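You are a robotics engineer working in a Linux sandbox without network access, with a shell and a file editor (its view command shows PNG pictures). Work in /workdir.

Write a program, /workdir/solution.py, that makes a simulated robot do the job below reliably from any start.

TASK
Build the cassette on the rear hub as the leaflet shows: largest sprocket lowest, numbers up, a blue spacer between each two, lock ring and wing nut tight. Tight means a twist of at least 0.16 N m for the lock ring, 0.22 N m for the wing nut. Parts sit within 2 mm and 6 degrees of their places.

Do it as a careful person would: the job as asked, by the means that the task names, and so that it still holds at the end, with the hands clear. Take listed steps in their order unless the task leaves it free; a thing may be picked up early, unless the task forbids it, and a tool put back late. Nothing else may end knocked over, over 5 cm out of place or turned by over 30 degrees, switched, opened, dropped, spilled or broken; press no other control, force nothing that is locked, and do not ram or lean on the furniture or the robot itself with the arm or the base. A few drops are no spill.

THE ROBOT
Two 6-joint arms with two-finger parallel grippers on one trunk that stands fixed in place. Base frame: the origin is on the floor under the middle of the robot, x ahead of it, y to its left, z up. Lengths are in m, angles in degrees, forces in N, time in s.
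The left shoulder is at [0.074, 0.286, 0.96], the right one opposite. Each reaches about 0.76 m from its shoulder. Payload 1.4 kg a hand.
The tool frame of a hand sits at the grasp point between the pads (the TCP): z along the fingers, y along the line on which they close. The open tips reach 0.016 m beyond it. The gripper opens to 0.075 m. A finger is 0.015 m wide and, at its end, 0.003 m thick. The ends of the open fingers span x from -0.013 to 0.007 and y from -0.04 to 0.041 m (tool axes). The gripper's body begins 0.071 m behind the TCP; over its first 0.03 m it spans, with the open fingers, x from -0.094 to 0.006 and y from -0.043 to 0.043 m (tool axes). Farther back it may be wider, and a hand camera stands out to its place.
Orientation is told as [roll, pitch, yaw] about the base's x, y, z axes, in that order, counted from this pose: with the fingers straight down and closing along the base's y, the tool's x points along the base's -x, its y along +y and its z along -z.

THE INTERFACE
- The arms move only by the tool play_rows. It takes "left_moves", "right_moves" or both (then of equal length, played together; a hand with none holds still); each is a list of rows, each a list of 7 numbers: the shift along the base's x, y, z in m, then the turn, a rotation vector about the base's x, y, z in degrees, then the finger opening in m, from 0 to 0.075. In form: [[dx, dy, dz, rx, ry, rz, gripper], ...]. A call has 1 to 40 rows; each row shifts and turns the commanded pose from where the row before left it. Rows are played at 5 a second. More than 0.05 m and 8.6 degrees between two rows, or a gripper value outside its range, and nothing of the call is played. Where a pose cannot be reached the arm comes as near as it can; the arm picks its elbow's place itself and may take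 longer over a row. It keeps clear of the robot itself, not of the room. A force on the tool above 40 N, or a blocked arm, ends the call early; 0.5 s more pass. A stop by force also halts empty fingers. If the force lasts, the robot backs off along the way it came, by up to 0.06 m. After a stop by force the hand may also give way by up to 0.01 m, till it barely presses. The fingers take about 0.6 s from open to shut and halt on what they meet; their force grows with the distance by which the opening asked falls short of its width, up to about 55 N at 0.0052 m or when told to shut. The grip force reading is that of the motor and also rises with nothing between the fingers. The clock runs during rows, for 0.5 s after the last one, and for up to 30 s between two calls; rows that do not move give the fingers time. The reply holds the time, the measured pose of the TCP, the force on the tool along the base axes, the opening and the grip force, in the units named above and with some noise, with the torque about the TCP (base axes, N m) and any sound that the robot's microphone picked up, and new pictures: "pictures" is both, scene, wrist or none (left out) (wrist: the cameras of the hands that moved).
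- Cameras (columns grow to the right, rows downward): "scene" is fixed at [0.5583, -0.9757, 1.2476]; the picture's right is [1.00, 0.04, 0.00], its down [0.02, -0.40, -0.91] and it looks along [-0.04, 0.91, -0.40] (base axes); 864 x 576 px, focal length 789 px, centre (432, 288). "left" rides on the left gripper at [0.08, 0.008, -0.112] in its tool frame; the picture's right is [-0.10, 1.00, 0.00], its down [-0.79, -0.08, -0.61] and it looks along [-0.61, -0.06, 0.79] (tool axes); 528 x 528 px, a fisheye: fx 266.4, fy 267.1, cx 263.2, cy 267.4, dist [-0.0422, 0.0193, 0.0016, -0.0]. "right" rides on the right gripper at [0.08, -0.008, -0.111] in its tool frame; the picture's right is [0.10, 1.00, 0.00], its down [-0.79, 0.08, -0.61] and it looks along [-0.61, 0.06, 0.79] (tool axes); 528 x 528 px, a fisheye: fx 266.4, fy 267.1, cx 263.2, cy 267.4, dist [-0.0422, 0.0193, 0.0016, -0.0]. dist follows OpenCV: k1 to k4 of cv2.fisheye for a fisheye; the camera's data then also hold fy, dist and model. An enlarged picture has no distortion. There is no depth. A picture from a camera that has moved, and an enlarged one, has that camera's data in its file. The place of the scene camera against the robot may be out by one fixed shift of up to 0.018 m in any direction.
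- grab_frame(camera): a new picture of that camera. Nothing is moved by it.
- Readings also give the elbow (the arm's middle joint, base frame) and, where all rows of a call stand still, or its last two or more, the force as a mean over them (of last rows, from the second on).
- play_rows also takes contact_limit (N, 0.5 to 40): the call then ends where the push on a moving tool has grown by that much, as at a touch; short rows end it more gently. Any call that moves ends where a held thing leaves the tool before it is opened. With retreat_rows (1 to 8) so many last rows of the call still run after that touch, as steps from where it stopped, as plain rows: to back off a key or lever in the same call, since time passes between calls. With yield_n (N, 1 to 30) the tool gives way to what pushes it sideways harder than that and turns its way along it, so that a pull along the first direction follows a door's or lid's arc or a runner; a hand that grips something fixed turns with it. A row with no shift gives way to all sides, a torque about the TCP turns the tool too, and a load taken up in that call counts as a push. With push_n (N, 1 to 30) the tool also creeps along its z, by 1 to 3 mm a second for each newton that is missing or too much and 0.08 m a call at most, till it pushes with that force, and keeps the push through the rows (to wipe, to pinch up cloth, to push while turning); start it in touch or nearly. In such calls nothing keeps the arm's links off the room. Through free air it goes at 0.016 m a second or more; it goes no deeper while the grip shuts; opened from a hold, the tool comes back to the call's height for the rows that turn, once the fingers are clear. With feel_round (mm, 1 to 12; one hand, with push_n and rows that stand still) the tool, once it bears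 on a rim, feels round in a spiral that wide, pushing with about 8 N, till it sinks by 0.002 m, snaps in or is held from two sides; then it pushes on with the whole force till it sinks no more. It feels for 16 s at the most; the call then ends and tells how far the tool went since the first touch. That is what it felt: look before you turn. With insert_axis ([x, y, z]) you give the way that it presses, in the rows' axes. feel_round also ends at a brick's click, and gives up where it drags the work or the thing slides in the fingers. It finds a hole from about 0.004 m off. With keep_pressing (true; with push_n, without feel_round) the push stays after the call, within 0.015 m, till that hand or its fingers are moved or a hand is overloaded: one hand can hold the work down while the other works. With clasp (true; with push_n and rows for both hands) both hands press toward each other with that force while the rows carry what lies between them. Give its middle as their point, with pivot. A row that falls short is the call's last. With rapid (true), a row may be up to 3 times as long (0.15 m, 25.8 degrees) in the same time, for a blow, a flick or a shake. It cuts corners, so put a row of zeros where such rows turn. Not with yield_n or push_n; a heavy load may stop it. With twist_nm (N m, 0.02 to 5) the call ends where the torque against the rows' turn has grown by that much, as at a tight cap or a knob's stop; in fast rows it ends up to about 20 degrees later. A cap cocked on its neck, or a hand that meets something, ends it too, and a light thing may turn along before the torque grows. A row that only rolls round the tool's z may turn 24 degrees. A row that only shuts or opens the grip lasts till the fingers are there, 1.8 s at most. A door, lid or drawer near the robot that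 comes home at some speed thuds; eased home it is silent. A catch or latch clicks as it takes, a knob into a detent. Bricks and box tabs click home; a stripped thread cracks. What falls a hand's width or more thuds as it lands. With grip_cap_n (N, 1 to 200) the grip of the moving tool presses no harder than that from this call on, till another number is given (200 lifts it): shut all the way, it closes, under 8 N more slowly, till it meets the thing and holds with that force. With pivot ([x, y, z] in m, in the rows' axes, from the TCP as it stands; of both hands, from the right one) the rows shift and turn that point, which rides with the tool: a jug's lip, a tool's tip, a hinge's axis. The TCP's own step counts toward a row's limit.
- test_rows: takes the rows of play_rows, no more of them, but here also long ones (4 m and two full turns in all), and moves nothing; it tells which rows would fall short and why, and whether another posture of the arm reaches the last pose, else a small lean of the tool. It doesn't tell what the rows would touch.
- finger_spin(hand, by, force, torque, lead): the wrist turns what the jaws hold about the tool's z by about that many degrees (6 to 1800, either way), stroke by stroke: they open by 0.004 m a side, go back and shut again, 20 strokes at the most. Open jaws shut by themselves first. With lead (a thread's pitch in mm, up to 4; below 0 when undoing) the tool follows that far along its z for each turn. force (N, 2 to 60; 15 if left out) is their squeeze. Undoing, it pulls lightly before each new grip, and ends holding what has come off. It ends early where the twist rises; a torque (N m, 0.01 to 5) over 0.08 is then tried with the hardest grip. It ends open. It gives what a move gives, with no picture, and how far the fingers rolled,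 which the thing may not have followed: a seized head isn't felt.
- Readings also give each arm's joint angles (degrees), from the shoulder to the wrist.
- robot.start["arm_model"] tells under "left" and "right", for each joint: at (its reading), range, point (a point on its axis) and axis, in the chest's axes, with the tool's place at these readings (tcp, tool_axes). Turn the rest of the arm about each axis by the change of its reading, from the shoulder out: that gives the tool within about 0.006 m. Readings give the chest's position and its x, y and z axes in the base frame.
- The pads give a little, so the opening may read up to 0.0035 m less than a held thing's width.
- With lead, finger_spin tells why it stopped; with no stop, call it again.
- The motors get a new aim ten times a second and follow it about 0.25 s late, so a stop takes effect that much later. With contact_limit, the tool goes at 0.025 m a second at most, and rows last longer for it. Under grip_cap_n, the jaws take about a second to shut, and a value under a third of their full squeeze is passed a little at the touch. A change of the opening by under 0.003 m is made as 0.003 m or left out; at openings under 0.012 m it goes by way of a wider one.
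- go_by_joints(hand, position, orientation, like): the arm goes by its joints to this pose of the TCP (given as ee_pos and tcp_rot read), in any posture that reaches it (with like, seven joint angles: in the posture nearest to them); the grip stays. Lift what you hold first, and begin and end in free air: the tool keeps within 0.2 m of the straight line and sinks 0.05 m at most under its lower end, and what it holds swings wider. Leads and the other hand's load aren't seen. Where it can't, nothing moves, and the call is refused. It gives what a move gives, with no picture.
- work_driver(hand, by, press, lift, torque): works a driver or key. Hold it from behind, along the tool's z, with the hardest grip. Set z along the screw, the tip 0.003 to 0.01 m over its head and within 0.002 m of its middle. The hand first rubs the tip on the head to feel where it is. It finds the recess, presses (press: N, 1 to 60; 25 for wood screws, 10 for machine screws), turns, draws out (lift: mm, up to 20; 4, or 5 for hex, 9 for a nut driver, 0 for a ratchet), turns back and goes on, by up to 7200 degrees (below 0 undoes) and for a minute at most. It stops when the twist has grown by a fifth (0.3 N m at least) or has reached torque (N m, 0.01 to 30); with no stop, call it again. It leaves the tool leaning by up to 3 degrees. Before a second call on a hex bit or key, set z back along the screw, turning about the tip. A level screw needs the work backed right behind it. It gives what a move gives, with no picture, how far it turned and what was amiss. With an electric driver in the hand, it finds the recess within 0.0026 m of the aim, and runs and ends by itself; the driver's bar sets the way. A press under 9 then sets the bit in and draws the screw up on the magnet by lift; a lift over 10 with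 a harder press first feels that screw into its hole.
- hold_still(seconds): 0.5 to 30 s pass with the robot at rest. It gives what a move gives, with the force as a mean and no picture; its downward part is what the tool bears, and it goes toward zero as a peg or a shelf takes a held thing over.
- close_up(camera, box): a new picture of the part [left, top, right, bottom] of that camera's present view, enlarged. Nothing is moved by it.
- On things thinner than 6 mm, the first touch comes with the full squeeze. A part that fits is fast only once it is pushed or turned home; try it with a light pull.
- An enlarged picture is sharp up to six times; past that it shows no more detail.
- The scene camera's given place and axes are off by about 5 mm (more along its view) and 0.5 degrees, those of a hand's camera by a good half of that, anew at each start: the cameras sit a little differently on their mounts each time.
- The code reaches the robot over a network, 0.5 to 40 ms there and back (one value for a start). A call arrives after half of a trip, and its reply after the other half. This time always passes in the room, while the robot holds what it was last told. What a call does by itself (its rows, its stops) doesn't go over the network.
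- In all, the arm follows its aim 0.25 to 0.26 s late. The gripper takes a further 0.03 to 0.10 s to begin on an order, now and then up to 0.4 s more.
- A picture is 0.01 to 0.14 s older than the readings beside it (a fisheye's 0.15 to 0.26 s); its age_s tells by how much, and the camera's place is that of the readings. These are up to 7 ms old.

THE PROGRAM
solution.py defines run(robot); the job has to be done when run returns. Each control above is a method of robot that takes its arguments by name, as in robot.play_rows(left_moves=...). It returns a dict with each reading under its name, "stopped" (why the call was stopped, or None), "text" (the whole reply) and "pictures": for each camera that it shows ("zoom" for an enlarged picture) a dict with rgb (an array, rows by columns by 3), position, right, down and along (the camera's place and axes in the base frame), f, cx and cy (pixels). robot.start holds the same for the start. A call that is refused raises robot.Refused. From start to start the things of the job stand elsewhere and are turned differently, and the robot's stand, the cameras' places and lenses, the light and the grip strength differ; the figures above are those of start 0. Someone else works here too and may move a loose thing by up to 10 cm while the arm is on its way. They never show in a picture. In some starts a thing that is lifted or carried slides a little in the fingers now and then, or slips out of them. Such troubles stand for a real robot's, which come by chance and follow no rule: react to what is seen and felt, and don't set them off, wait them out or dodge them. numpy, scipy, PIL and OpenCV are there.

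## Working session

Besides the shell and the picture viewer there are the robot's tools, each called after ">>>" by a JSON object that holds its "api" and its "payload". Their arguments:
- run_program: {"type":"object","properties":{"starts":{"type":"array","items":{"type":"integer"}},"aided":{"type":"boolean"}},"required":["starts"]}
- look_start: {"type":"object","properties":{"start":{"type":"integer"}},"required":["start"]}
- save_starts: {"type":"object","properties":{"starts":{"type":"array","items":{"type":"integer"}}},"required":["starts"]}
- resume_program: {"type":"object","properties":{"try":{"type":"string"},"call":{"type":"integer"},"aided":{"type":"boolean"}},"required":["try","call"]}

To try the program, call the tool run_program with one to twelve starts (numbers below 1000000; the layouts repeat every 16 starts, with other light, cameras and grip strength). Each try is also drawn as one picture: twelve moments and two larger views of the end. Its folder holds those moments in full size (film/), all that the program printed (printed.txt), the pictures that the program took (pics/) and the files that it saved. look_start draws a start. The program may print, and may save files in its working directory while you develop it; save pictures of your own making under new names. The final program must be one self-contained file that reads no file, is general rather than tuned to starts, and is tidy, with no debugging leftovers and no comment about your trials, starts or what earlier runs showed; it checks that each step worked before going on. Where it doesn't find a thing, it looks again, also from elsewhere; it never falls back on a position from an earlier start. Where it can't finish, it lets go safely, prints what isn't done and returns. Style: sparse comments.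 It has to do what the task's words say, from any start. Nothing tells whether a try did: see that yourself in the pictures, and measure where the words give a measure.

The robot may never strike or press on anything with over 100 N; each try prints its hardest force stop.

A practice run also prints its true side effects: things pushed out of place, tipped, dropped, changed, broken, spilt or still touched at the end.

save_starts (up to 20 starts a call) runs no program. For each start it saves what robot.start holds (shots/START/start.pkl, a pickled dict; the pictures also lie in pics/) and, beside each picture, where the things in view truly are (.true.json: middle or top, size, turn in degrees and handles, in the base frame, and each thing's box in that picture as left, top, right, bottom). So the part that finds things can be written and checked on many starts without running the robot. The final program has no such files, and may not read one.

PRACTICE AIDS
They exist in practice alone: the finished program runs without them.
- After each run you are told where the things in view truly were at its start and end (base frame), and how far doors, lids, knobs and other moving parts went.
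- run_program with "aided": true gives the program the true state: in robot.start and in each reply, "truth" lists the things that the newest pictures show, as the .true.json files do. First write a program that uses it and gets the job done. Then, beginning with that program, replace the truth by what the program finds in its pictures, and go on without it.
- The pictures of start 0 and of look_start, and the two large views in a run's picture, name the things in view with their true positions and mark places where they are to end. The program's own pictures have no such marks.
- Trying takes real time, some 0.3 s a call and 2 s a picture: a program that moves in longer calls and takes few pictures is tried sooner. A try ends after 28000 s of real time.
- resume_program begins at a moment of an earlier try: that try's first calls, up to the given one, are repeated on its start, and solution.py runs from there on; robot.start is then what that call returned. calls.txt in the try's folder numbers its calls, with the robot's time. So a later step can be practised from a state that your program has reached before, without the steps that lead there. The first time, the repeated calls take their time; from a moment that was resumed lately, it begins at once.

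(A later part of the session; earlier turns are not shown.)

View /workdir/pics/sc0.png

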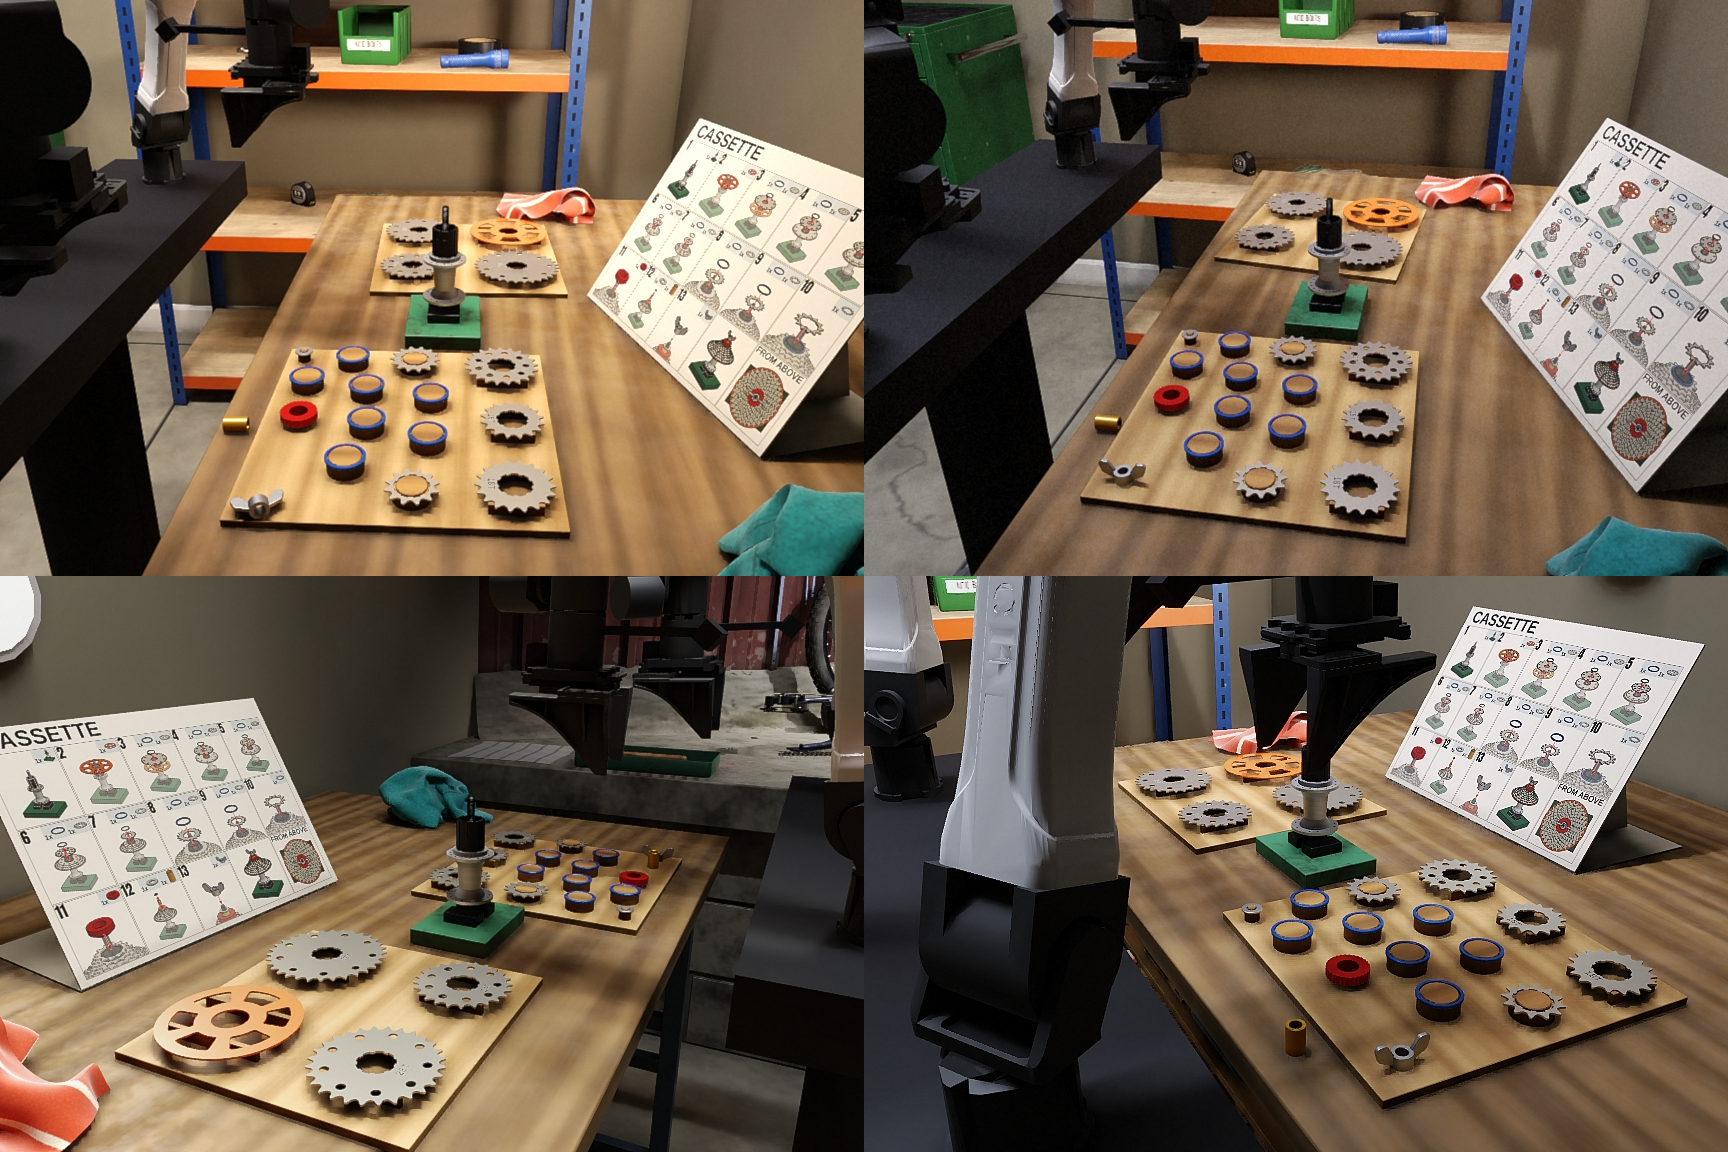

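View /workdir/pics/sc1.png

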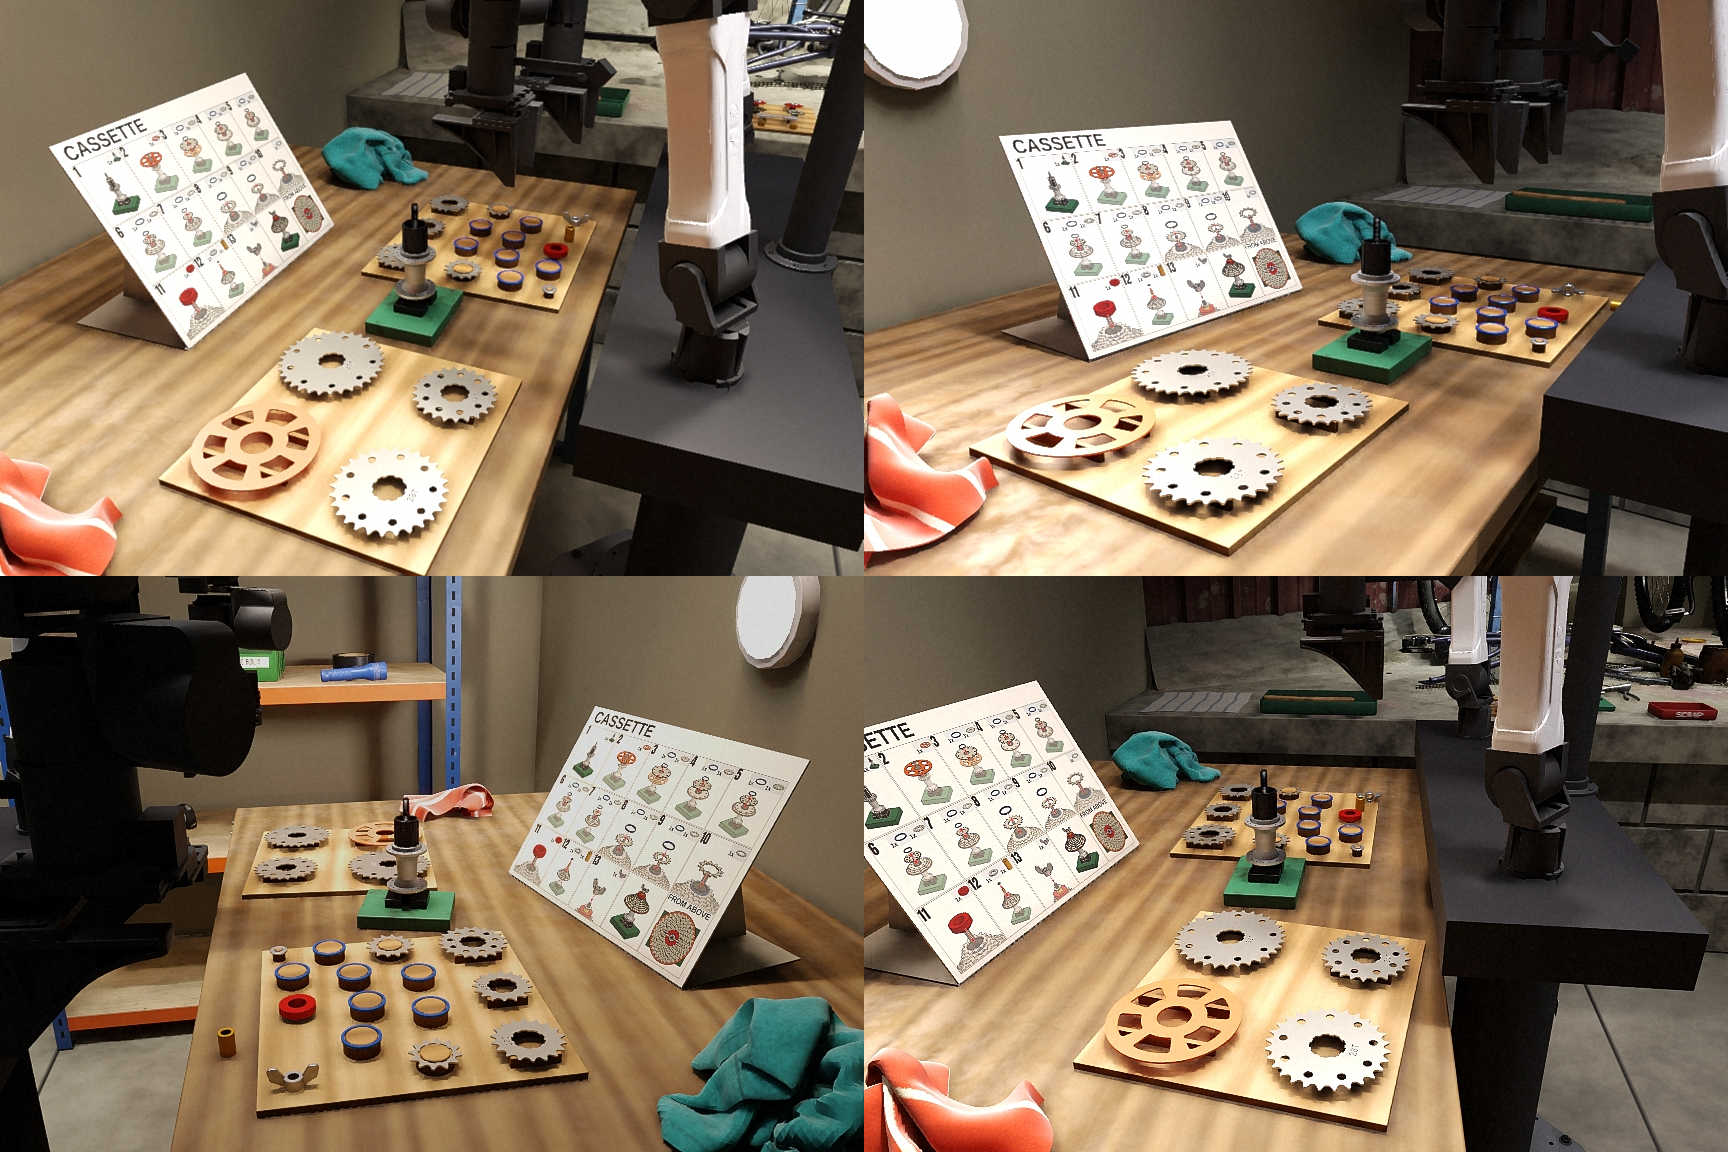

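View /workdir/pics/sc2.png

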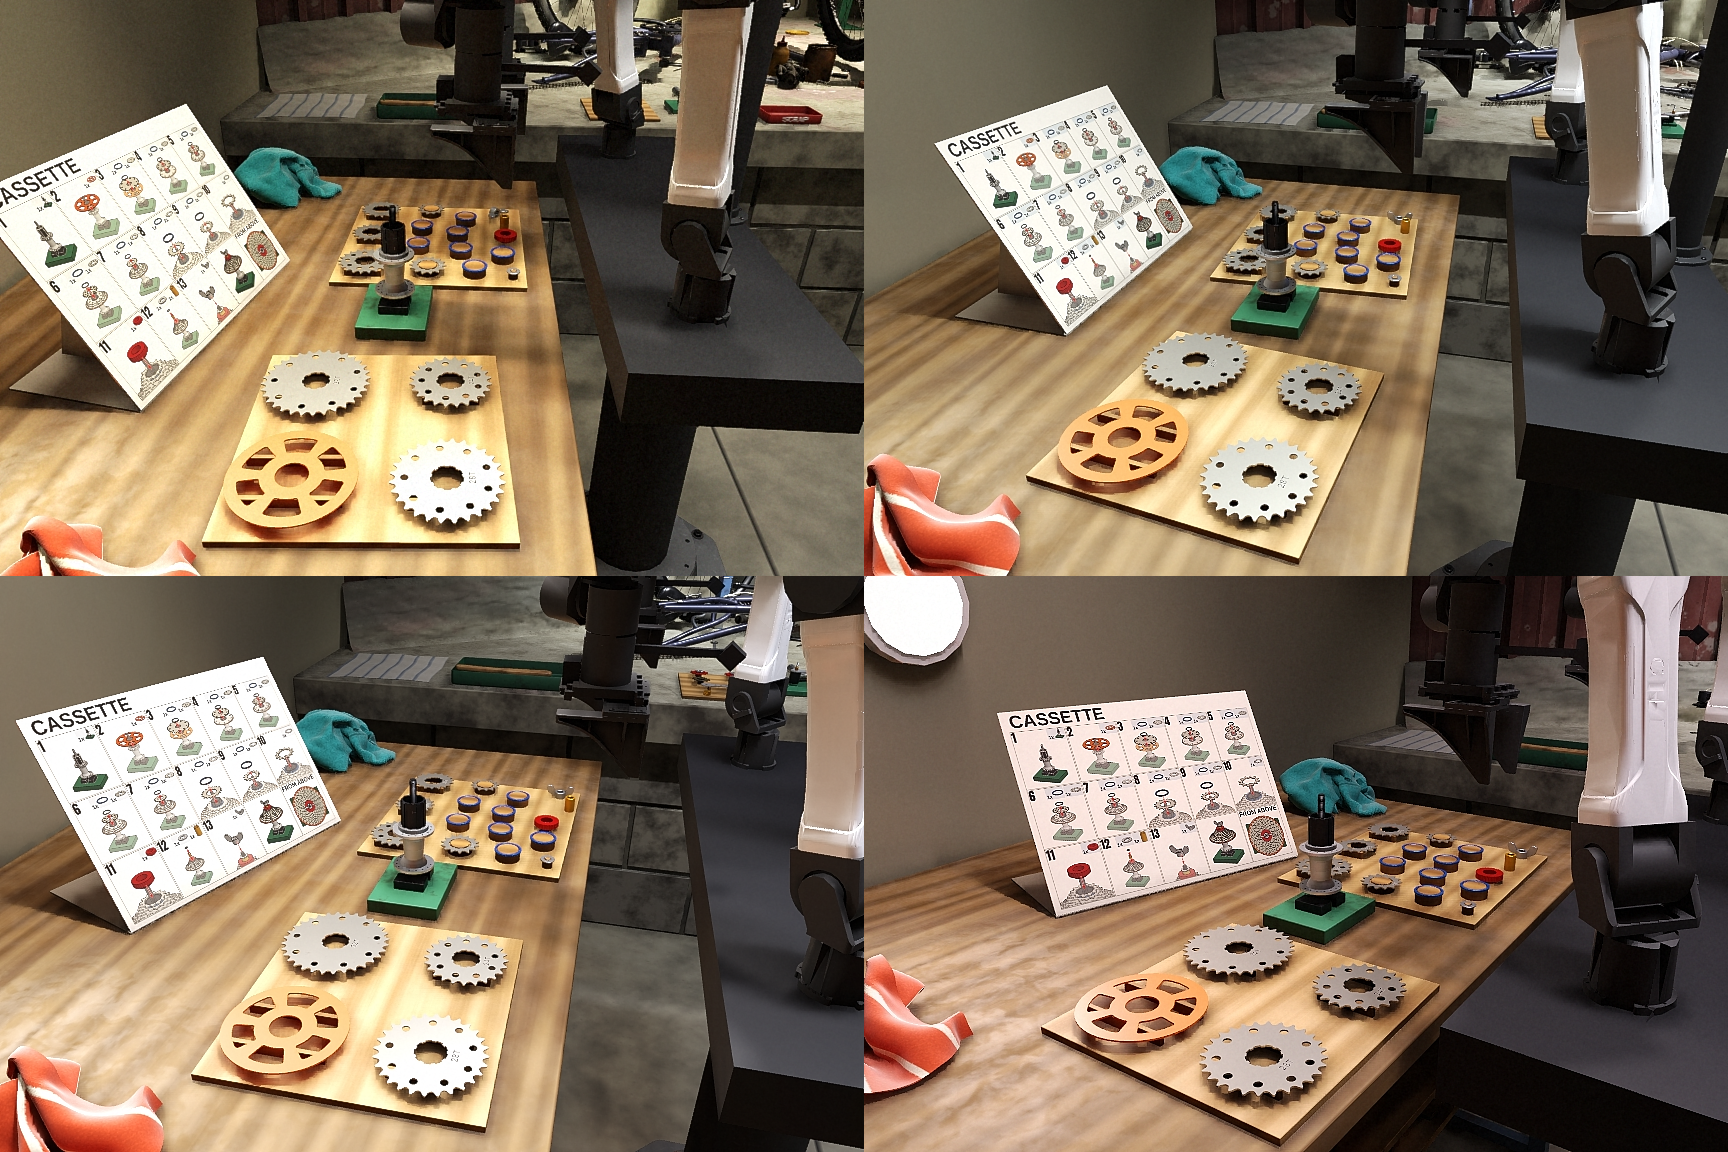

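View /workdir/pics/sc3.png

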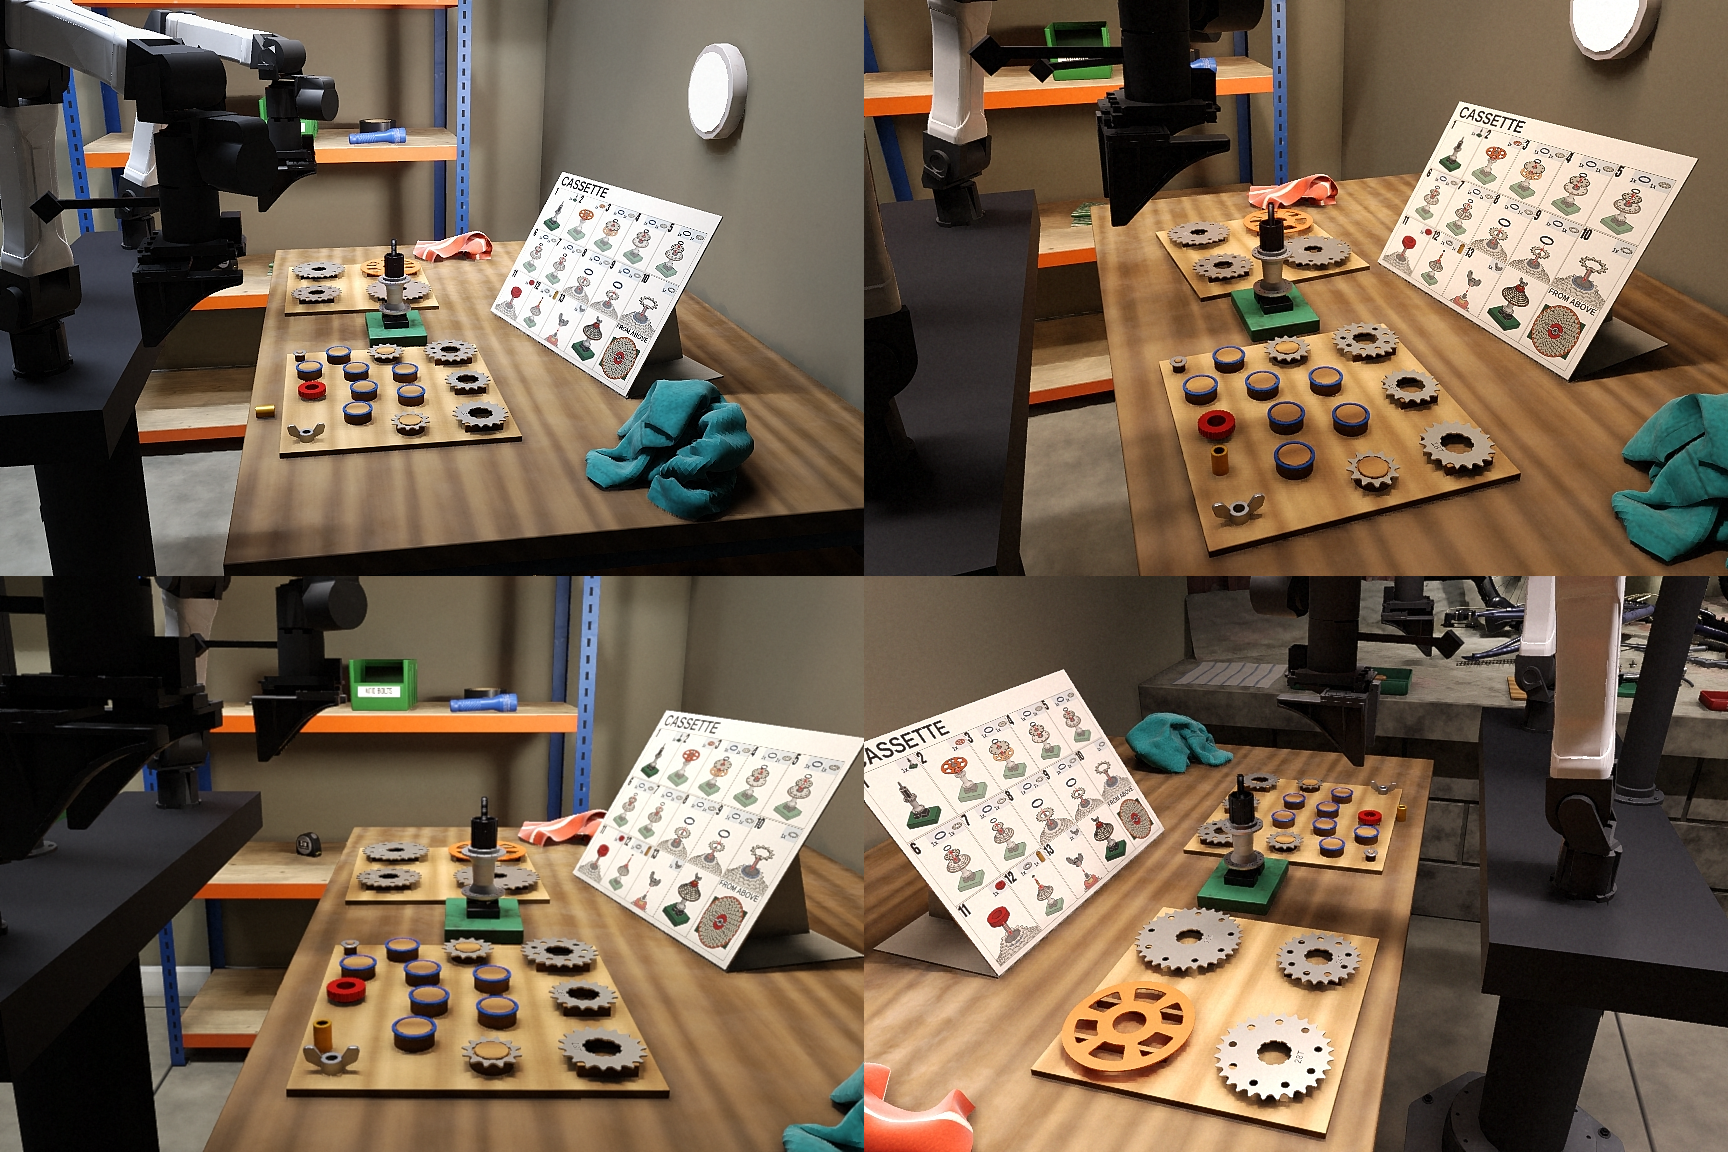

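```bash
cd /workdir; python3 -c "
import json,glob
names={}
for i in range(16):
    T={}
    for c in ['scene','left','right']:
        for t in json.load(open(f'shots/{i}/pics/000_{c}.true.json'))['things']:
            T[(t['name'],tuple(t['centre']))]=t
    for k,t in T.items(): names.setdefault(t['name'],[]).append((i,t))
for n,l in names.items():
    print(n)
    if n=='spacer': continue
    for i,t in l: print('   ',i,t['centre'],t['size'],t['yaw'],t['tilt'],t['foot_top_z'],{k:v for k,v in t.items() if k not in ('name','centre','size','yaw','tilt','foot_top_z','box')})
" | head -230
cat > solution.py <<'E'
from PIL import Image
def run(robot):
    def z(name,cam,box):
        r=robot.close_up(camera=cam,box=box)
        Image.fromarray(r['pictures']['zoom']['rgb']).save(name+'.png')
        print(name,{k:(v if k!='rgb' else v.shape) for k,v in r['pictures']['zoom'].items()}, r.get('clock'))
    z('leaf','scene',[520,20,860,300])
    z('leaf1','scene',[570,30,720,150])
    z('leaf2','scene',[690,50,850,170])
    z('leaf3','scene',[520,130,680,250])
    z('leaf4','scene',[630,150,790,290])
    z('hub','scene',[370,170,540,310])
    z('p1','scene',[360,290,540,410])
    z('p2','scene',[500,280,680,400])
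    z('p3','scene',[400,400,600,530])
    z('p4','scene',[620,330,820,460])
    z('p5','scene',[250,170,450,290])
E
```

```text
rear hub
    0 [0.544, 0.0, 0.829] [0.13, 0.1, 0.178] -90.0 0 [0.74, 0.918] {}
    1 [0.54, 0.05, 0.829] [0.13, 0.1, 0.178] -90.0 0 [0.74, 0.918] {}
    2 [0.49, 0.2, 0.829] [0.13, 0.1, 0.178] -90.0 0 [0.74, 0.918] {}
    3 [0.49, 0.15, 0.829] [0.13, 0.1, 0.178] -90.0 0 [0.74, 0.918] {}
    4 [0.44, 0.15, 0.829] [0.13, 0.1, 0.178] -90.0 0 [0.74, 0.918] {}
    5 [0.438, 0.152, 0.829] [0.13, 0.1, 0.178] -88.0 0 [0.74, 0.918] {}
    6 [0.575, 0.15, 0.829] [0.13, 0.1, 0.178] 164.0 0 [0.74, 0.918] {}
    7 [0.39, 0.15, 0.829] [0.13, 0.1, 0.178] -90.0 0 [0.74, 0.918] {}
    8 [0.44, 0.15, 0.829] [0.13, 0.1, 0.178] -90.0 0 [0.74, 0.918] {}
    9 [0.49, 0.1, 0.829] [0.13, 0.1, 0.178] -90.0 0 [0.74, 0.918] {}
    10 [0.54, 0.05, 0.829] [0.13, 0.1, 0.178] -90.0 0 [0.74, 0.918] {}
    11 [0.49, 0.1, 0.829] [0.13, 0.1, 0.178] -90.0 0 [0.74, 0.918] {}
    12 [0.54, 0.05, 0.829] [0.13, 0.1, 0.178] -90.0 0 [0.74, 0.918] {}
    13 [0.49, 0.05, 0.829] [0.13, 0.1, 0.178] -90.0 0 [0.74, 0.918] {}
    14 [0.537, 0.052, 0.829] [0.13, 0.1, 0.178] -92.0 0 [0.74, 0.918] {}
    15 [0.49, 0.2, 0.829] [0.13, 0.1, 0.178] -90.0 0 [0.74, 0.918] {}
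spoke guard
    0 [0.65, 0.346, 0.762] [0.137, 0.137, 0.002] -88.0 0 [0.761, 0.763] {}
    1 [0.581, 0.41, 0.762] [0.137, 0.137, 0.002] -96.0 0 [0.761, 0.763] {}
    2 [0.584, 0.533, 0.762] [0.137, 0.137, 0.002] -89.0 0 [0.761, 0.763] {}
    3 [0.591, 0.484, 0.762] [0.137, 0.137, 0.002] -89.0 0 [0.761, 0.763] {}
    4 [0.491, 0.475, 0.762] [0.137, 0.137, 0.002] -92.0 0 [0.761, 0.763] {}
    5 [0.568, 0.498, 0.762] [0.137, 0.137, 0.002] -90.0 0 [0.761, 0.763] {}
    6 [0.583, 0.476, 0.762] [0.137, 0.137, 0.002] -95.0 0 [0.761, 0.763] {}
    7 [0.429, 0.489, 0.762] [0.137, 0.137, 0.002] -99.0 0 [0.761, 0.763] {}
    8 [0.501, 0.504, 0.762] [0.137, 0.137, 0.002] -86.0 0 [0.761, 0.763] {}
    9 [0.562, 0.437, 0.762] [0.137, 0.137, 0.002] -96.0 0 [0.761, 0.763] {}
    10 [0.589, 0.382, 0.762] [0.137, 0.137, 0.002] -88.0 0 [0.761, 0.763] {}
    11 [0.495, 0.427, 0.762] [0.137, 0.137, 0.002] -89.0 0 [0.761, 0.763] {}
    12 [0.565, 0.408, 0.762] [0.137, 0.137, 0.002] -90.0 0 [0.761, 0.763] {}
    13 [0.599, 0.39, 0.762] [0.137, 0.137, 0.002] -84.0 0 [0.761, 0.763] {}
    14 [0.563, 0.388, 0.762] [0.137, 0.137, 0.002] -89.0 0 [0.761, 0.763] {}
    15 [0.517, 0.523, 0.762] [0.137, 0.137, 0.002] -92.0 0 [0.761, 0.763] {}
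thirty-two tooth sprocket
    0 [0.655, 0.186, 0.762] [0.13, 0.132, 0.002] -88.0 0 [0.761, 0.763] {}
    1 [0.564, 0.251, 0.762] [0.13, 0.132, 0.002] -96.0 0 [0.761, 0.763] {}
    2 [0.587, 0.373, 0.762] [0.13, 0.132, 0.002] -89.0 0 [0.761, 0.763] {}
    3 [0.595, 0.324, 0.762] [0.13, 0.132, 0.002] -89.0 0 [0.761, 0.763] {}
    4 [0.487, 0.315, 0.762] [0.13, 0.132, 0.002] -92.0 0 [0.761, 0.763] {}
    5 [0.569, 0.338, 0.762] [0.13, 0.132, 0.002] -90.0 0 [0.761, 0.763] {}
    6 [0.57, 0.316, 0.762] [0.13, 0.132, 0.002] -95.0 0 [0.761, 0.763] {}
    7 [0.406, 0.331, 0.762] [0.13, 0.132, 0.002] -99.0 0 [0.761, 0.763] {}
    8 [0.514, 0.345, 0.762] [0.13, 0.132, 0.002] -86.0 0 [0.761, 0.763] {}
    9 [0.547, 0.278, 0.762] [0.13, 0.132, 0.002] -96.0 0 [0.761, 0.763] {}
    10 [0.595, 0.222, 0.762] [0.13, 0.132, 0.002] -88.0 0 [0.761, 0.763] {}
    11 [0.498, 0.267, 0.762] [0.13, 0.132, 0.002] -89.0 0 [0.761, 0.763] {}
    12 [0.567, 0.249, 0.762] [0.13, 0.132, 0.002] -90.0 0 [0.761, 0.763] {}
    13 [0.615, 0.231, 0.762] [0.13, 0.132, 0.002] -84.0 0 [0.761, 0.763] {}
    14 [0.567, 0.229, 0.762] [0.13, 0.132, 0.002] -89.0 0 [0.761, 0.763] {}
    15 [0.513, 0.363, 0.762] [0.13, 0.132, 0.002] -92.0 0 [0.761, 0.763] {}
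spacer
twenty-eight tooth sprocket
    0 [0.49, 0.346, 0.762] [0.115, 0.116, 0.002] -88.0 0 [0.761, 0.763] {}
    1 [0.423, 0.432, 0.762] [0.115, 0.116, 0.002] -96.0 0 [0.761, 0.763] {}
    2 [0.425, 0.536, 0.762] [0.115, 0.116, 0.002] -89.0 0 [0.761, 0.763] {}
    3 [0.432, 0.485, 0.762] [0.115, 0.116, 0.002] -89.0 0 [0.761, 0.763] {}
    4 [0.332, 0.484, 0.762] [0.115, 0.116, 0.002] -92.0 0 [0.761, 0.763] {}
    5 [0.41, 0.503, 0.762] [0.115, 0.116, 0.002] -90.0 0 [0.761, 0.763] {}
    6 [0.425, 0.494, 0.762] [0.115, 0.116, 0.002] -95.0 0 [0.761, 0.763] {}
    7 [0.272, 0.517, 0.762] [0.115, 0.116, 0.002] -99.0 0 [0.761, 0.763] {}
    8 [0.342, 0.497, 0.762] [0.115, 0.116, 0.002] -86.0 0 [0.761, 0.763] {}
    9 [0.405, 0.458, 0.762] [0.115, 0.116, 0.002] -96.0 0 [0.761, 0.763] {}
    10 [0.43, 0.382, 0.762] [0.115, 0.116, 0.002] -88.0 0 [0.761, 0.763] {}
    11 [0.336, 0.429, 0.762] [0.115, 0.116, 0.002] -89.0 0 [0.761, 0.763] {}
    12 [0.406, 0.413, 0.762] [0.115, 0.116, 0.002] -90.0 0 [0.761, 0.763] {}
    13 [0.44, 0.379, 0.762] [0.115, 0.116, 0.002] -84.0 0 [0.761, 0.763] {}
    14 [0.403, 0.389, 0.762] [0.115, 0.116, 0.002] -89.0 0 [0.761, 0.763] {}
    15 [0.359, 0.533, 0.762] [0.115, 0.116, 0.002] -92.0 0 [0.761, 0.763] {}
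twenty-four tooth sprocket
    0 [0.489, 0.181, 0.762] [0.099, 0.101, 0.002] -88.0 0 [0.761, 0.763] {}
    1 [0.399, 0.269, 0.762] [0.099, 0.101, 0.002] -96.0 0 [0.761, 0.763] {}
    2 [0.421, 0.37, 0.762] [0.099, 0.101, 0.002] -89.0 0 [0.761, 0.763] {}
    3 [0.43, 0.32, 0.762] [0.099, 0.101, 0.002] -89.0 0 [0.761, 0.763] {}
    4 [0.321, 0.319, 0.762] [0.099, 0.101, 0.002] -92.0 0 [0.761, 0.763] {}
    5 [0.403, 0.338, 0.762] [0.099, 0.101, 0.002] -90.0 0 [0.761, 0.763] {}
    6 [0.404, 0.33, 0.762] [0.099, 0.101, 0.002] -95.0 0 [0.761, 0.763] {}
    7 [0.241, 0.355, 0.762] [0.099, 0.101, 0.002] -99.0 0 [0.761, 0.763] {}
    8 [0.348, 0.332, 0.762] [0.099, 0.101, 0.002] -86.0 0 [0.761, 0.763] {}
    9 [0.381, 0.294, 0.762] [0.099, 0.101, 0.002] -96.0 0 [0.761, 0.763] {}
    10 [0.429, 0.217, 0.762] [0.099, 0.101, 0.002] -88.0 0 [0.761, 0.763] {}
    11 [0.332, 0.264, 0.762] [0.099, 0.101, 0.002] -89.0 0 [0.761, 0.763] {}
    12 [0.401, 0.248, 0.762] [0.099, 0.101, 0.002] -90.0 0 [0.761, 0.763] {}
    13 [0.45, 0.214, 0.762] [0.099, 0.101, 0.002] -84.0 0 [0.761, 0.763] {}
    14 [0.402, 0.224, 0.762] [0.099, 0.101, 0.002] -89.0 0 [0.761, 0.763] {}
    15 [0.347, 0.368, 0.762] [0.099, 0.101, 0.002] -92.0 0 [0.761, 0.763] {}
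twenty-one tooth sprocket
    0 [0.618, -0.137, 0.762] [0.087, 0.089, 0.002] -90.0 0 [0.761, 0.763] {}
    1 [0.621, -0.087, 0.762] [0.087, 0.089, 0.002] -89.0 0 [0.761, 0.763] {}
    2 [0.568, 0.063, 0.762] [0.087, 0.089, 0.002] -90.0 0 [0.761, 0.763] {}
    3 [0.594, 0.003, 0.762] [0.087, 0.089, 0.002] -93.0 0 [0.761, 0.763] {}
    4 [0.518, 0.013, 0.762] [0.087, 0.089, 0.002] -90.0 0 [0.761, 0.763] {}
    5 [0.518, 0.013, 0.762] [0.087, 0.089, 0.002] -90.0 0 [0.761, 0.763] {}
    6 [0.64, 0.01, 0.762] [0.087, 0.089, 0.002] -90.0 0 [0.761, 0.763] {}
    7 [0.509, 0.009, 0.762] [0.087, 0.089, 0.002] -92.0 0 [0.761, 0.763] {}
    8 [0.51, 0.008, 0.762] [0.087, 0.089, 0.002] -89.0 0 [0.761, 0.763] {}
    9 [0.579, -0.034, 0.762] [0.087, 0.089, 0.002] -87.0 0 [0.761, 0.763] {}
    10 [0.607, -0.091, 0.762] [0.087, 0.089, 0.002] -91.0 0 [0.761, 0.763] {}
    11 [0.573, -0.034, 0.762] [0.087, 0.089, 0.002] -88.0 0 [0.761, 0.763] {}
    12 [0.618, -0.087, 0.762] [0.087, 0.089, 0.002] -90.0 0 [0.761, 0.763] {}
    13 [0.578, -0.085, 0.762] [0.087, 0.089, 0.002] -90.0 0 [0.761, 0.763] {}
    14 [0.618, -0.087, 0.762] [0.087, 0.089, 0.002] -90.0 0 [0.761, 0.763] {}
    15 [0.568, 0.063, 0.762] [0.087, 0.089, 0.002] -90.0 0 [0.761, 0.763] {}
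eighteen tooth sprocket
    0 [0.622, -0.367, 0.762] [0.076, 0.077, 0.002] -90.0 0 [0.761, 0.763] {}
    1 [0.627, -0.317, 0.762] [0.076, 0.077, 0.002] -89.0 0 [0.761, 0.763] {}
    2 [0.572, -0.167, 0.762] [0.076, 0.077, 0.002] -90.0 0 [0.761, 0.763] {}
    3 [0.585, -0.227, 0.762] [0.076, 0.077, 0.002] -93.0 0 [0.761, 0.763] {}
    4 [0.522, -0.217, 0.762] [0.076, 0.077, 0.002] -90.0 0 [0.761, 0.763] {}
    5 [0.522, -0.217, 0.762] [0.076, 0.077, 0.002] -90.0 0 [0.761, 0.763] {}
    6 [0.645, -0.22, 0.762] [0.076, 0.077, 0.002] -90.0 0 [0.761, 0.763] {}
    7 [0.506, -0.221, 0.762] [0.076, 0.077, 0.002] -92.0 0 [0.761, 0.763] {}
    8 [0.516, -0.222, 0.762] [0.076, 0.077, 0.002] -89.0 0 [0.761, 0.763] {}
    9 [0.593, -0.264, 0.762] [0.076, 0.077, 0.002] -87.0 0 [0.761, 0.763] {}
    10 [0.605, -0.321, 0.762] [0.076, 0.077, 0.002] -91.0 0 [0.761, 0.763] {}
    11 [0.583, -0.264, 0.762] [0.076, 0.077, 0.002] -88.0 0 [0.761, 0.763] {}
    12 [0.622, -0.317, 0.762] [0.076, 0.077, 0.002] -90.0 0 [0.761, 0.763] {}
    13 [0.583, -0.315, 0.762] [0.076, 0.077, 0.002] -90.0 0 [0.761, 0.763] {}
    14 [0.622, -0.317, 0.762] [0.076, 0.077, 0.002] -90.0 0 [0.761, 0.763] {}
    15 [0.572, -0.167, 0.762] [0.076, 0.077, 0.002] -90.0 0 [0.761, 0.763] {}
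sixteen tooth sprocket
    0 [0.625, -0.255, 0.762] [0.068, 0.069, 0.002] -90.0 0 [0.761, 0.763] {}
    1 [0.629, -0.205, 0.762] [0.068, 0.069, 0.002] -89.0 0 [0.761, 0.763] {}
    2 [0.575, -0.055, 0.762] [0.068, 0.069, 0.002] -90.0 0 [0.761, 0.763] {}
    3 [0.594, -0.116, 0.762] [0.068, 0.069, 0.002] -93.0 0 [0.761, 0.763] {}
    4 [0.525, -0.105, 0.762] [0.068, 0.069, 0.002] -90.0 0 [0.761, 0.763] {}
    5 [0.525, -0.105, 0.762] [0.068, 0.069, 0.002] -90.0 0 [0.761, 0.763] {}
    6 [0.647, -0.108, 0.762] [0.068, 0.069, 0.002] -90.0 0 [0.761, 0.763] {}
    7 [0.512, -0.109, 0.762] [0.068, 0.069, 0.002] -92.0 0 [0.761, 0.763] {}
    8 [0.518, -0.11, 0.762] [0.068, 0.069, 0.002] -89.0 0 [0.761, 0.763] {}
    9 [0.591, -0.152, 0.762] [0.068, 0.069, 0.002] -87.0 0 [0.761, 0.763] {}
    10 [0.611, -0.21, 0.762] [0.068, 0.069, 0.002] -91.0 0 [0.761, 0.763] {}
    11 [0.583, -0.152, 0.762] [0.068, 0.069, 0.002] -88.0 0 [0.761, 0.763] {}
    12 [0.625, -0.205, 0.762] [0.068, 0.069, 0.002] -90.0 0 [0.761, 0.763] {}
    13 [0.586, -0.203, 0.762] [0.068, 0.069, 0.002] -90.0 0 [0.761, 0.763] {}
    14 [0.625, -0.205, 0.762] [0.068, 0.069, 0.002] -90.0 0 [0.761, 0.763] {}
    15 [0.575, -0.055, 0.762] [0.068, 0.069, 0.002] -90.0 0 [0.761, 0.763] {}
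fourteen tooth sprocket
    0 [0.512, -0.127, 0.762] [0.06, 0.061, 0.002] -90.0 0 [0.761, 0.763] {}
    1 [0.515, -0.078, 0.762] [0.06, 0.061, 0.002] -89.0 0 [0.761, 0.763] {}
    2 [0.462, 0.073, 0.762] [0.06, 0.061, 0.002] -90.0 0 [0.761, 0.763] {}
    3 [0.489, 0.018, 0.762] [0.06, 0.061, 0.002] -93.0 0 [0.761, 0.763] {}
    4 [0.412, 0.023, 0.762] [0.06, 0.061, 0.002] -90.0 0 [0.761, 0.763] {}
    5 [0.412, 0.023, 0.762] [0.06, 0.061, 0.002] -90.0 0 [0.761, 0.763] {}
    6 [0.534, 0.019, 0.762] [0.06, 0.061, 0.002] -90.0 0 [0.761, 0.763] {}
    7 [0.403, 0.022, 0.762] [0.06, 0.061, 0.002] -92.0 0 [0.761, 0.763] {}
    8 [0.404, 0.017, 0.762] [0.06, 0.061, 0.002] -89.0 0 [0.761, 0.763] {}
    9 [0.472, -0.03, 0.762] [0.06, 0.061, 0.002] -87.0 0 [0.761, 0.763] {}
    10 [0.501, -0.079, 0.762] [0.06, 0.061, 0.002] -91.0 0 [0.761, 0.763] {}
    11 [0.467, -0.027, 0.762] [0.06, 0.061, 0.002] -88.0 0 [0.761, 0.763] {}
    12 [0.512, -0.077, 0.762] [0.06, 0.061, 0.002] -90.0 0 [0.761, 0.763] {}
    13 [0.472, -0.076, 0.762] [0.06, 0.061, 0.002] -90.0 0 [0.761, 0.763] {}
    14 [0.512, -0.077, 0.762] [0.06, 0.061, 0.002] -90.0 0 [0.761, 0.763] {}
    15 [0.462, 0.073, 0.762] [0.06, 0.061, 0.002] -90.0 0 [0.761, 0.763] {}
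```

>>> {"api": "run_program", "payload": {"starts": [3], "aided": true}}

```text
start 3: the program ran to its end; ended at 3 s after 11 calls; force stops 0; side effects: none; picture: runs/002_start3/film.png
truly, at the start (base frame, m): rear hub middle [0.49, 0.15, 0.829], turned -90.0 degrees; spoke guard middle [0.591, 0.484, 0.762], turned -89.0 degrees; thirty-two tooth sprocket middle [0.595, 0.324, 0.762], turned -89.0 degrees; spacer middle [0.507, -0.067, 0.764], turned -93.0 degrees; twenty-eight tooth sprocket middle [0.432, 0.485, 0.762], turned -89.0 degrees; spacer middle [0.503, -0.146, 0.764], turned -93.0 degrees; twenty-four tooth sprocket middle [0.43, 0.32, 0.762], turned -89.0 degrees; spacer middle [0.412, 0.024, 0.764], turned -93.0 degrees; twenty-one tooth sprocket middle [0.594, 0.003, 0.762], turned -93.0 degrees; spacer middle [0.433, -0.048, 0.764], turned -93.0 degrees; eighteen tooth sprocket middle [0.585, -0.227, 0.762], turned -93.0 degrees; spacer middle [0.437, -0.118, 0.764], turned -93.0 degrees; sixteen tooth sprocket middle [0.594, -0.116, 0.762], turned -93.0 degrees; spacer middle [0.42, -0.187, 0.764], turned -93.0 degrees; fourteen tooth sprocket middle [0.489, 0.018, 0.762], turned -93.0 degrees; spacer middle [0.362, -0.029, 0.764], turned -93.0 degrees
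truly, at the end (base frame, m): rear hub middle [0.49, 0.15, 0.829], turned -90.0 degrees; spoke guard middle [0.591, 0.484, 0.762], turned -89.0 degrees; thirty-two tooth sprocket middle [0.595, 0.324, 0.762], turned -89.0 degrees; spacer middle [0.507, -0.067, 0.764], turned -93.0 degrees; twenty-eight tooth sprocket middle [0.432, 0.485, 0.762], turned -89.0 degrees; spacer middle [0.503, -0.146, 0.764], turned -93.0 degrees; twenty-four tooth sprocket middle [0.43, 0.32, 0.762], turned -89.0 degrees; spacer middle [0.412, 0.024, 0.764], turned -93.0 degrees; twenty-one tooth sprocket middle [0.594, 0.003, 0.762], turned -93.0 degrees; spacer middle [0.433, -0.048, 0.764], turned -93.0 degrees; eighteen tooth sprocket middle [0.585, -0.227, 0.762], turned -93.0 degrees; spacer middle [0.437, -0.118, 0.764], turned -93.0 degrees; sixteen tooth sprocket middle [0.594, -0.116, 0.762], turned -93.0 degrees; spacer middle [0.42, -0.187, 0.764], turned -93.0 degrees; fourteen tooth sprocket middle [0.489, 0.018, 0.762], turned -93.0 degrees; spacer middle [0.362, -0.029, 0.764], turned -93.0 degrees
 'cx': -590.4, 'cy': 1238.4, 'age_s': 0.086, 'rgb': (576, 864, 3)} None
leaf2 {'position': array([ 0.0355, -0.6304,  1.159 ]), 'right': array([ 0.8766, -0.4812,  0.    ]), 'down': array([-0.1964, -0.3577, -0.9129]), 'along': array([ 0.4393,  0.8003, -0.4081]), 'f': 3798.1, 'cx': -1190.4, 'cy': 1142.4, 'age_s': 0.064, 'rgb': (576, 864, 3)} None
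leaf3 {'position': array([ 0.0355, -0.6304,  1.159 ]), 'right': array([ 0.8766, -0.4812,  0.    ]), 'down': array([-0.1964, -0.3577, -0.9129]), 'along': array([ 0.4393,  0.8003, -0.4081]), 'f': 3798.1, 'cx': -374.4, 'cy': 758.4, 'age_s': 0.108, 'rgb': (576, 864, 3)} None
leaf4 {'position': array([ 0.0355, -0.6304,  1.159 ]), 'right': array([ 0.8766, -0.4812,  0.    ]), 'down': array([-0.1964, -0.3577, -0.9129]), 'along': array([ 0.4393,  0.8003, -0.4081]), 'f': 3255.5, 'cx': -711.8, 'cy': 567.8, 'age_s': 0.076, 'rgb': (576, 864, 3)} None
hub {'position': array([ 0.0355, -0.6304,  1.159 ]), 'right': array([ 0.8766, -0.4812,  0.    ]), 'down': array([-0.1964, -0.3577, -0.9129]), 'along': array([ 0.4393,  0.8003, -0.4081]), 'f': 3255.5, 'cx': 337.4, 'cy': 485.5, 'age_s': 0.093, 'rgb': (576, 864, 3)} None
p1 {'position': array([ 0.0355, -0.6304,  1.159 ]), 'right': array([ 0.8766, -0.4812,  0.    ]), 'down': array([-0.1964, -0.3577, -0.9129]), 'along': array([ 0.4393,  0.8003, -0.4081]), 'f': 3798.1, 'cx': 345.6, 'cy': -9.6, 'age_s': 0.111, 'rgb': (576, 864, 3)} None
p2 {'position': array([ 0.0355, -0.6304,  1.159 ]), 'right': array([ 0.8766, -0.4812,  0.    ]), 'down': array([-0.1964, -0.3577, -0.9129]), 'along': array([ 0.4393,  0.8003, -0.4081]), 'f': 3798.1, 'cx': -326.4, 'cy': 38.4, 'age_s': 0.092, 'rgb': (576, 864, 3)} None
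p3 {'position': array([ 0.0355, -0.6304,  1.159 ]), 'right': array([ 0.8766, -0.4812,  0.    ]), 'down': array([-0.1964, -0.3577, -0.9129]), 'along': array([ 0.4393,  0.8003, -0.4081]), 'f': 3418.3, 'cx': 138.2, 'cy': -476.6, 'age_s': 0.09, 'rgb': (576, 864, 3)} None
p4 {'position': array([ 0.0355, -0.6304,  1.159 ]), 'right': array([ 0.8766, -0.4812,  0.    ]), 'down': array([-0.1964, -0.3577, -0.9129]), 'along': array([ 0.4393,  0.8003, -0.4081]), 'f': 3418.3, 'cx': -812.2, 'cy': -174.2, 'age_s': 0.081, 'rgb': (576, 864, 3)} None
p5 {'position': array([ 0.0355, -0.6304,  1.159 ]), 'right': array([ 0.8766, -0.4812,  0.    ]), 'down': array([-0.1964, -0.3577, -0.9129]), 'along': array([ 0.4393,  0.8003, -0.4081]), 'f': 3418.3, 'cx': 786.2, 'cy': 538.6, 'age_s': 0.078, 'rgb': (576, 864, 3)} None
```

```bash
cd /workdir; ls -R runs | head -60; cat runs/002_start3/calls.txt; cat > mont.py <<'E'
import sys
from PIL import Image, ImageDraw
def mont(files,out,cols=2,scale=1.0,labels=True):
    ims=[Image.open(f).convert('RGB') if isinstance(f,str) else Image.fromarray(f) for f in files]
    w=int(max(i.width for i in ims)*scale);h=int(max(i.height for i in ims)*scale)
    rows=(len(ims)+cols-1)//cols
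    W=Image.new('RGB',(w*cols,h*rows))
    for k,i in enumerate(ims):
        i=i.resize((int(i.width*scale),int(i.height*scale)),Image.LANCZOS)
        if labels and isinstance(files[k],str): ImageDraw.Draw(i).text((3,3),files[k].split('/')[-1],fill=(255,255,0))
        W.paste(i,((k%cols)*w,(k//cols)*h))
    W.save(out)
if __name__=='__main__':
    mont(sys.argv[4:],sys.argv[1],int(sys.argv[2]),float(sys.argv[3]))
E
R=runs/002_start3; python3 mont.py pics/a.png 2 1 $R/leaf[1-4].png;  python3 mont.py pics/b.png 2 1 $R/hub.png $R/p[1-3].png
```

```text
runs:
002_start3

runs/002_start3:
calls.txt
film
film.png
hub.png
leaf.png
leaf1.png
leaf2.png
leaf3.png
leaf4.png
p1.png
p2.png
p3.png
p4.png
p5.png
pics
printed.txt
solution.py

runs/002_start3/film:
00_0s.png
01_0s.png
02_0s.png
03_0s.png
04_0s.png
05_0s.png
06_3s.png
07_3s.png
08_3s.png
09_3s.png
10_3s.png
11_3s.png

runs/002_start3/pics:
000_left.json
000_left.png
000_right.json
000_right.png
000_scene.json
000_scene.png
001_zoom.json
001_zoom.png
002_zoom.json
002_zoom.png
003_zoom.json
003_zoom.png
004_zoom.json
004_zoom.png
005_zoom.json
005_zoom.png
006_zoom.json
006_zoom.png
007_zoom.json
007_zoom.png
008_zoom.json
008_zoom.png
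009_zoom.json
1 0.1 s close_up
2 0.4 s close_up
3 0.7 s close_up
4 1.0 s close_up
5 1.3 s close_up
6 1.6 s close_up
7 2.0 s close_up
8 2.4 s close_up
9 2.7 s close_up
10 3.1 s close_up
11 3.4 s close_up
```

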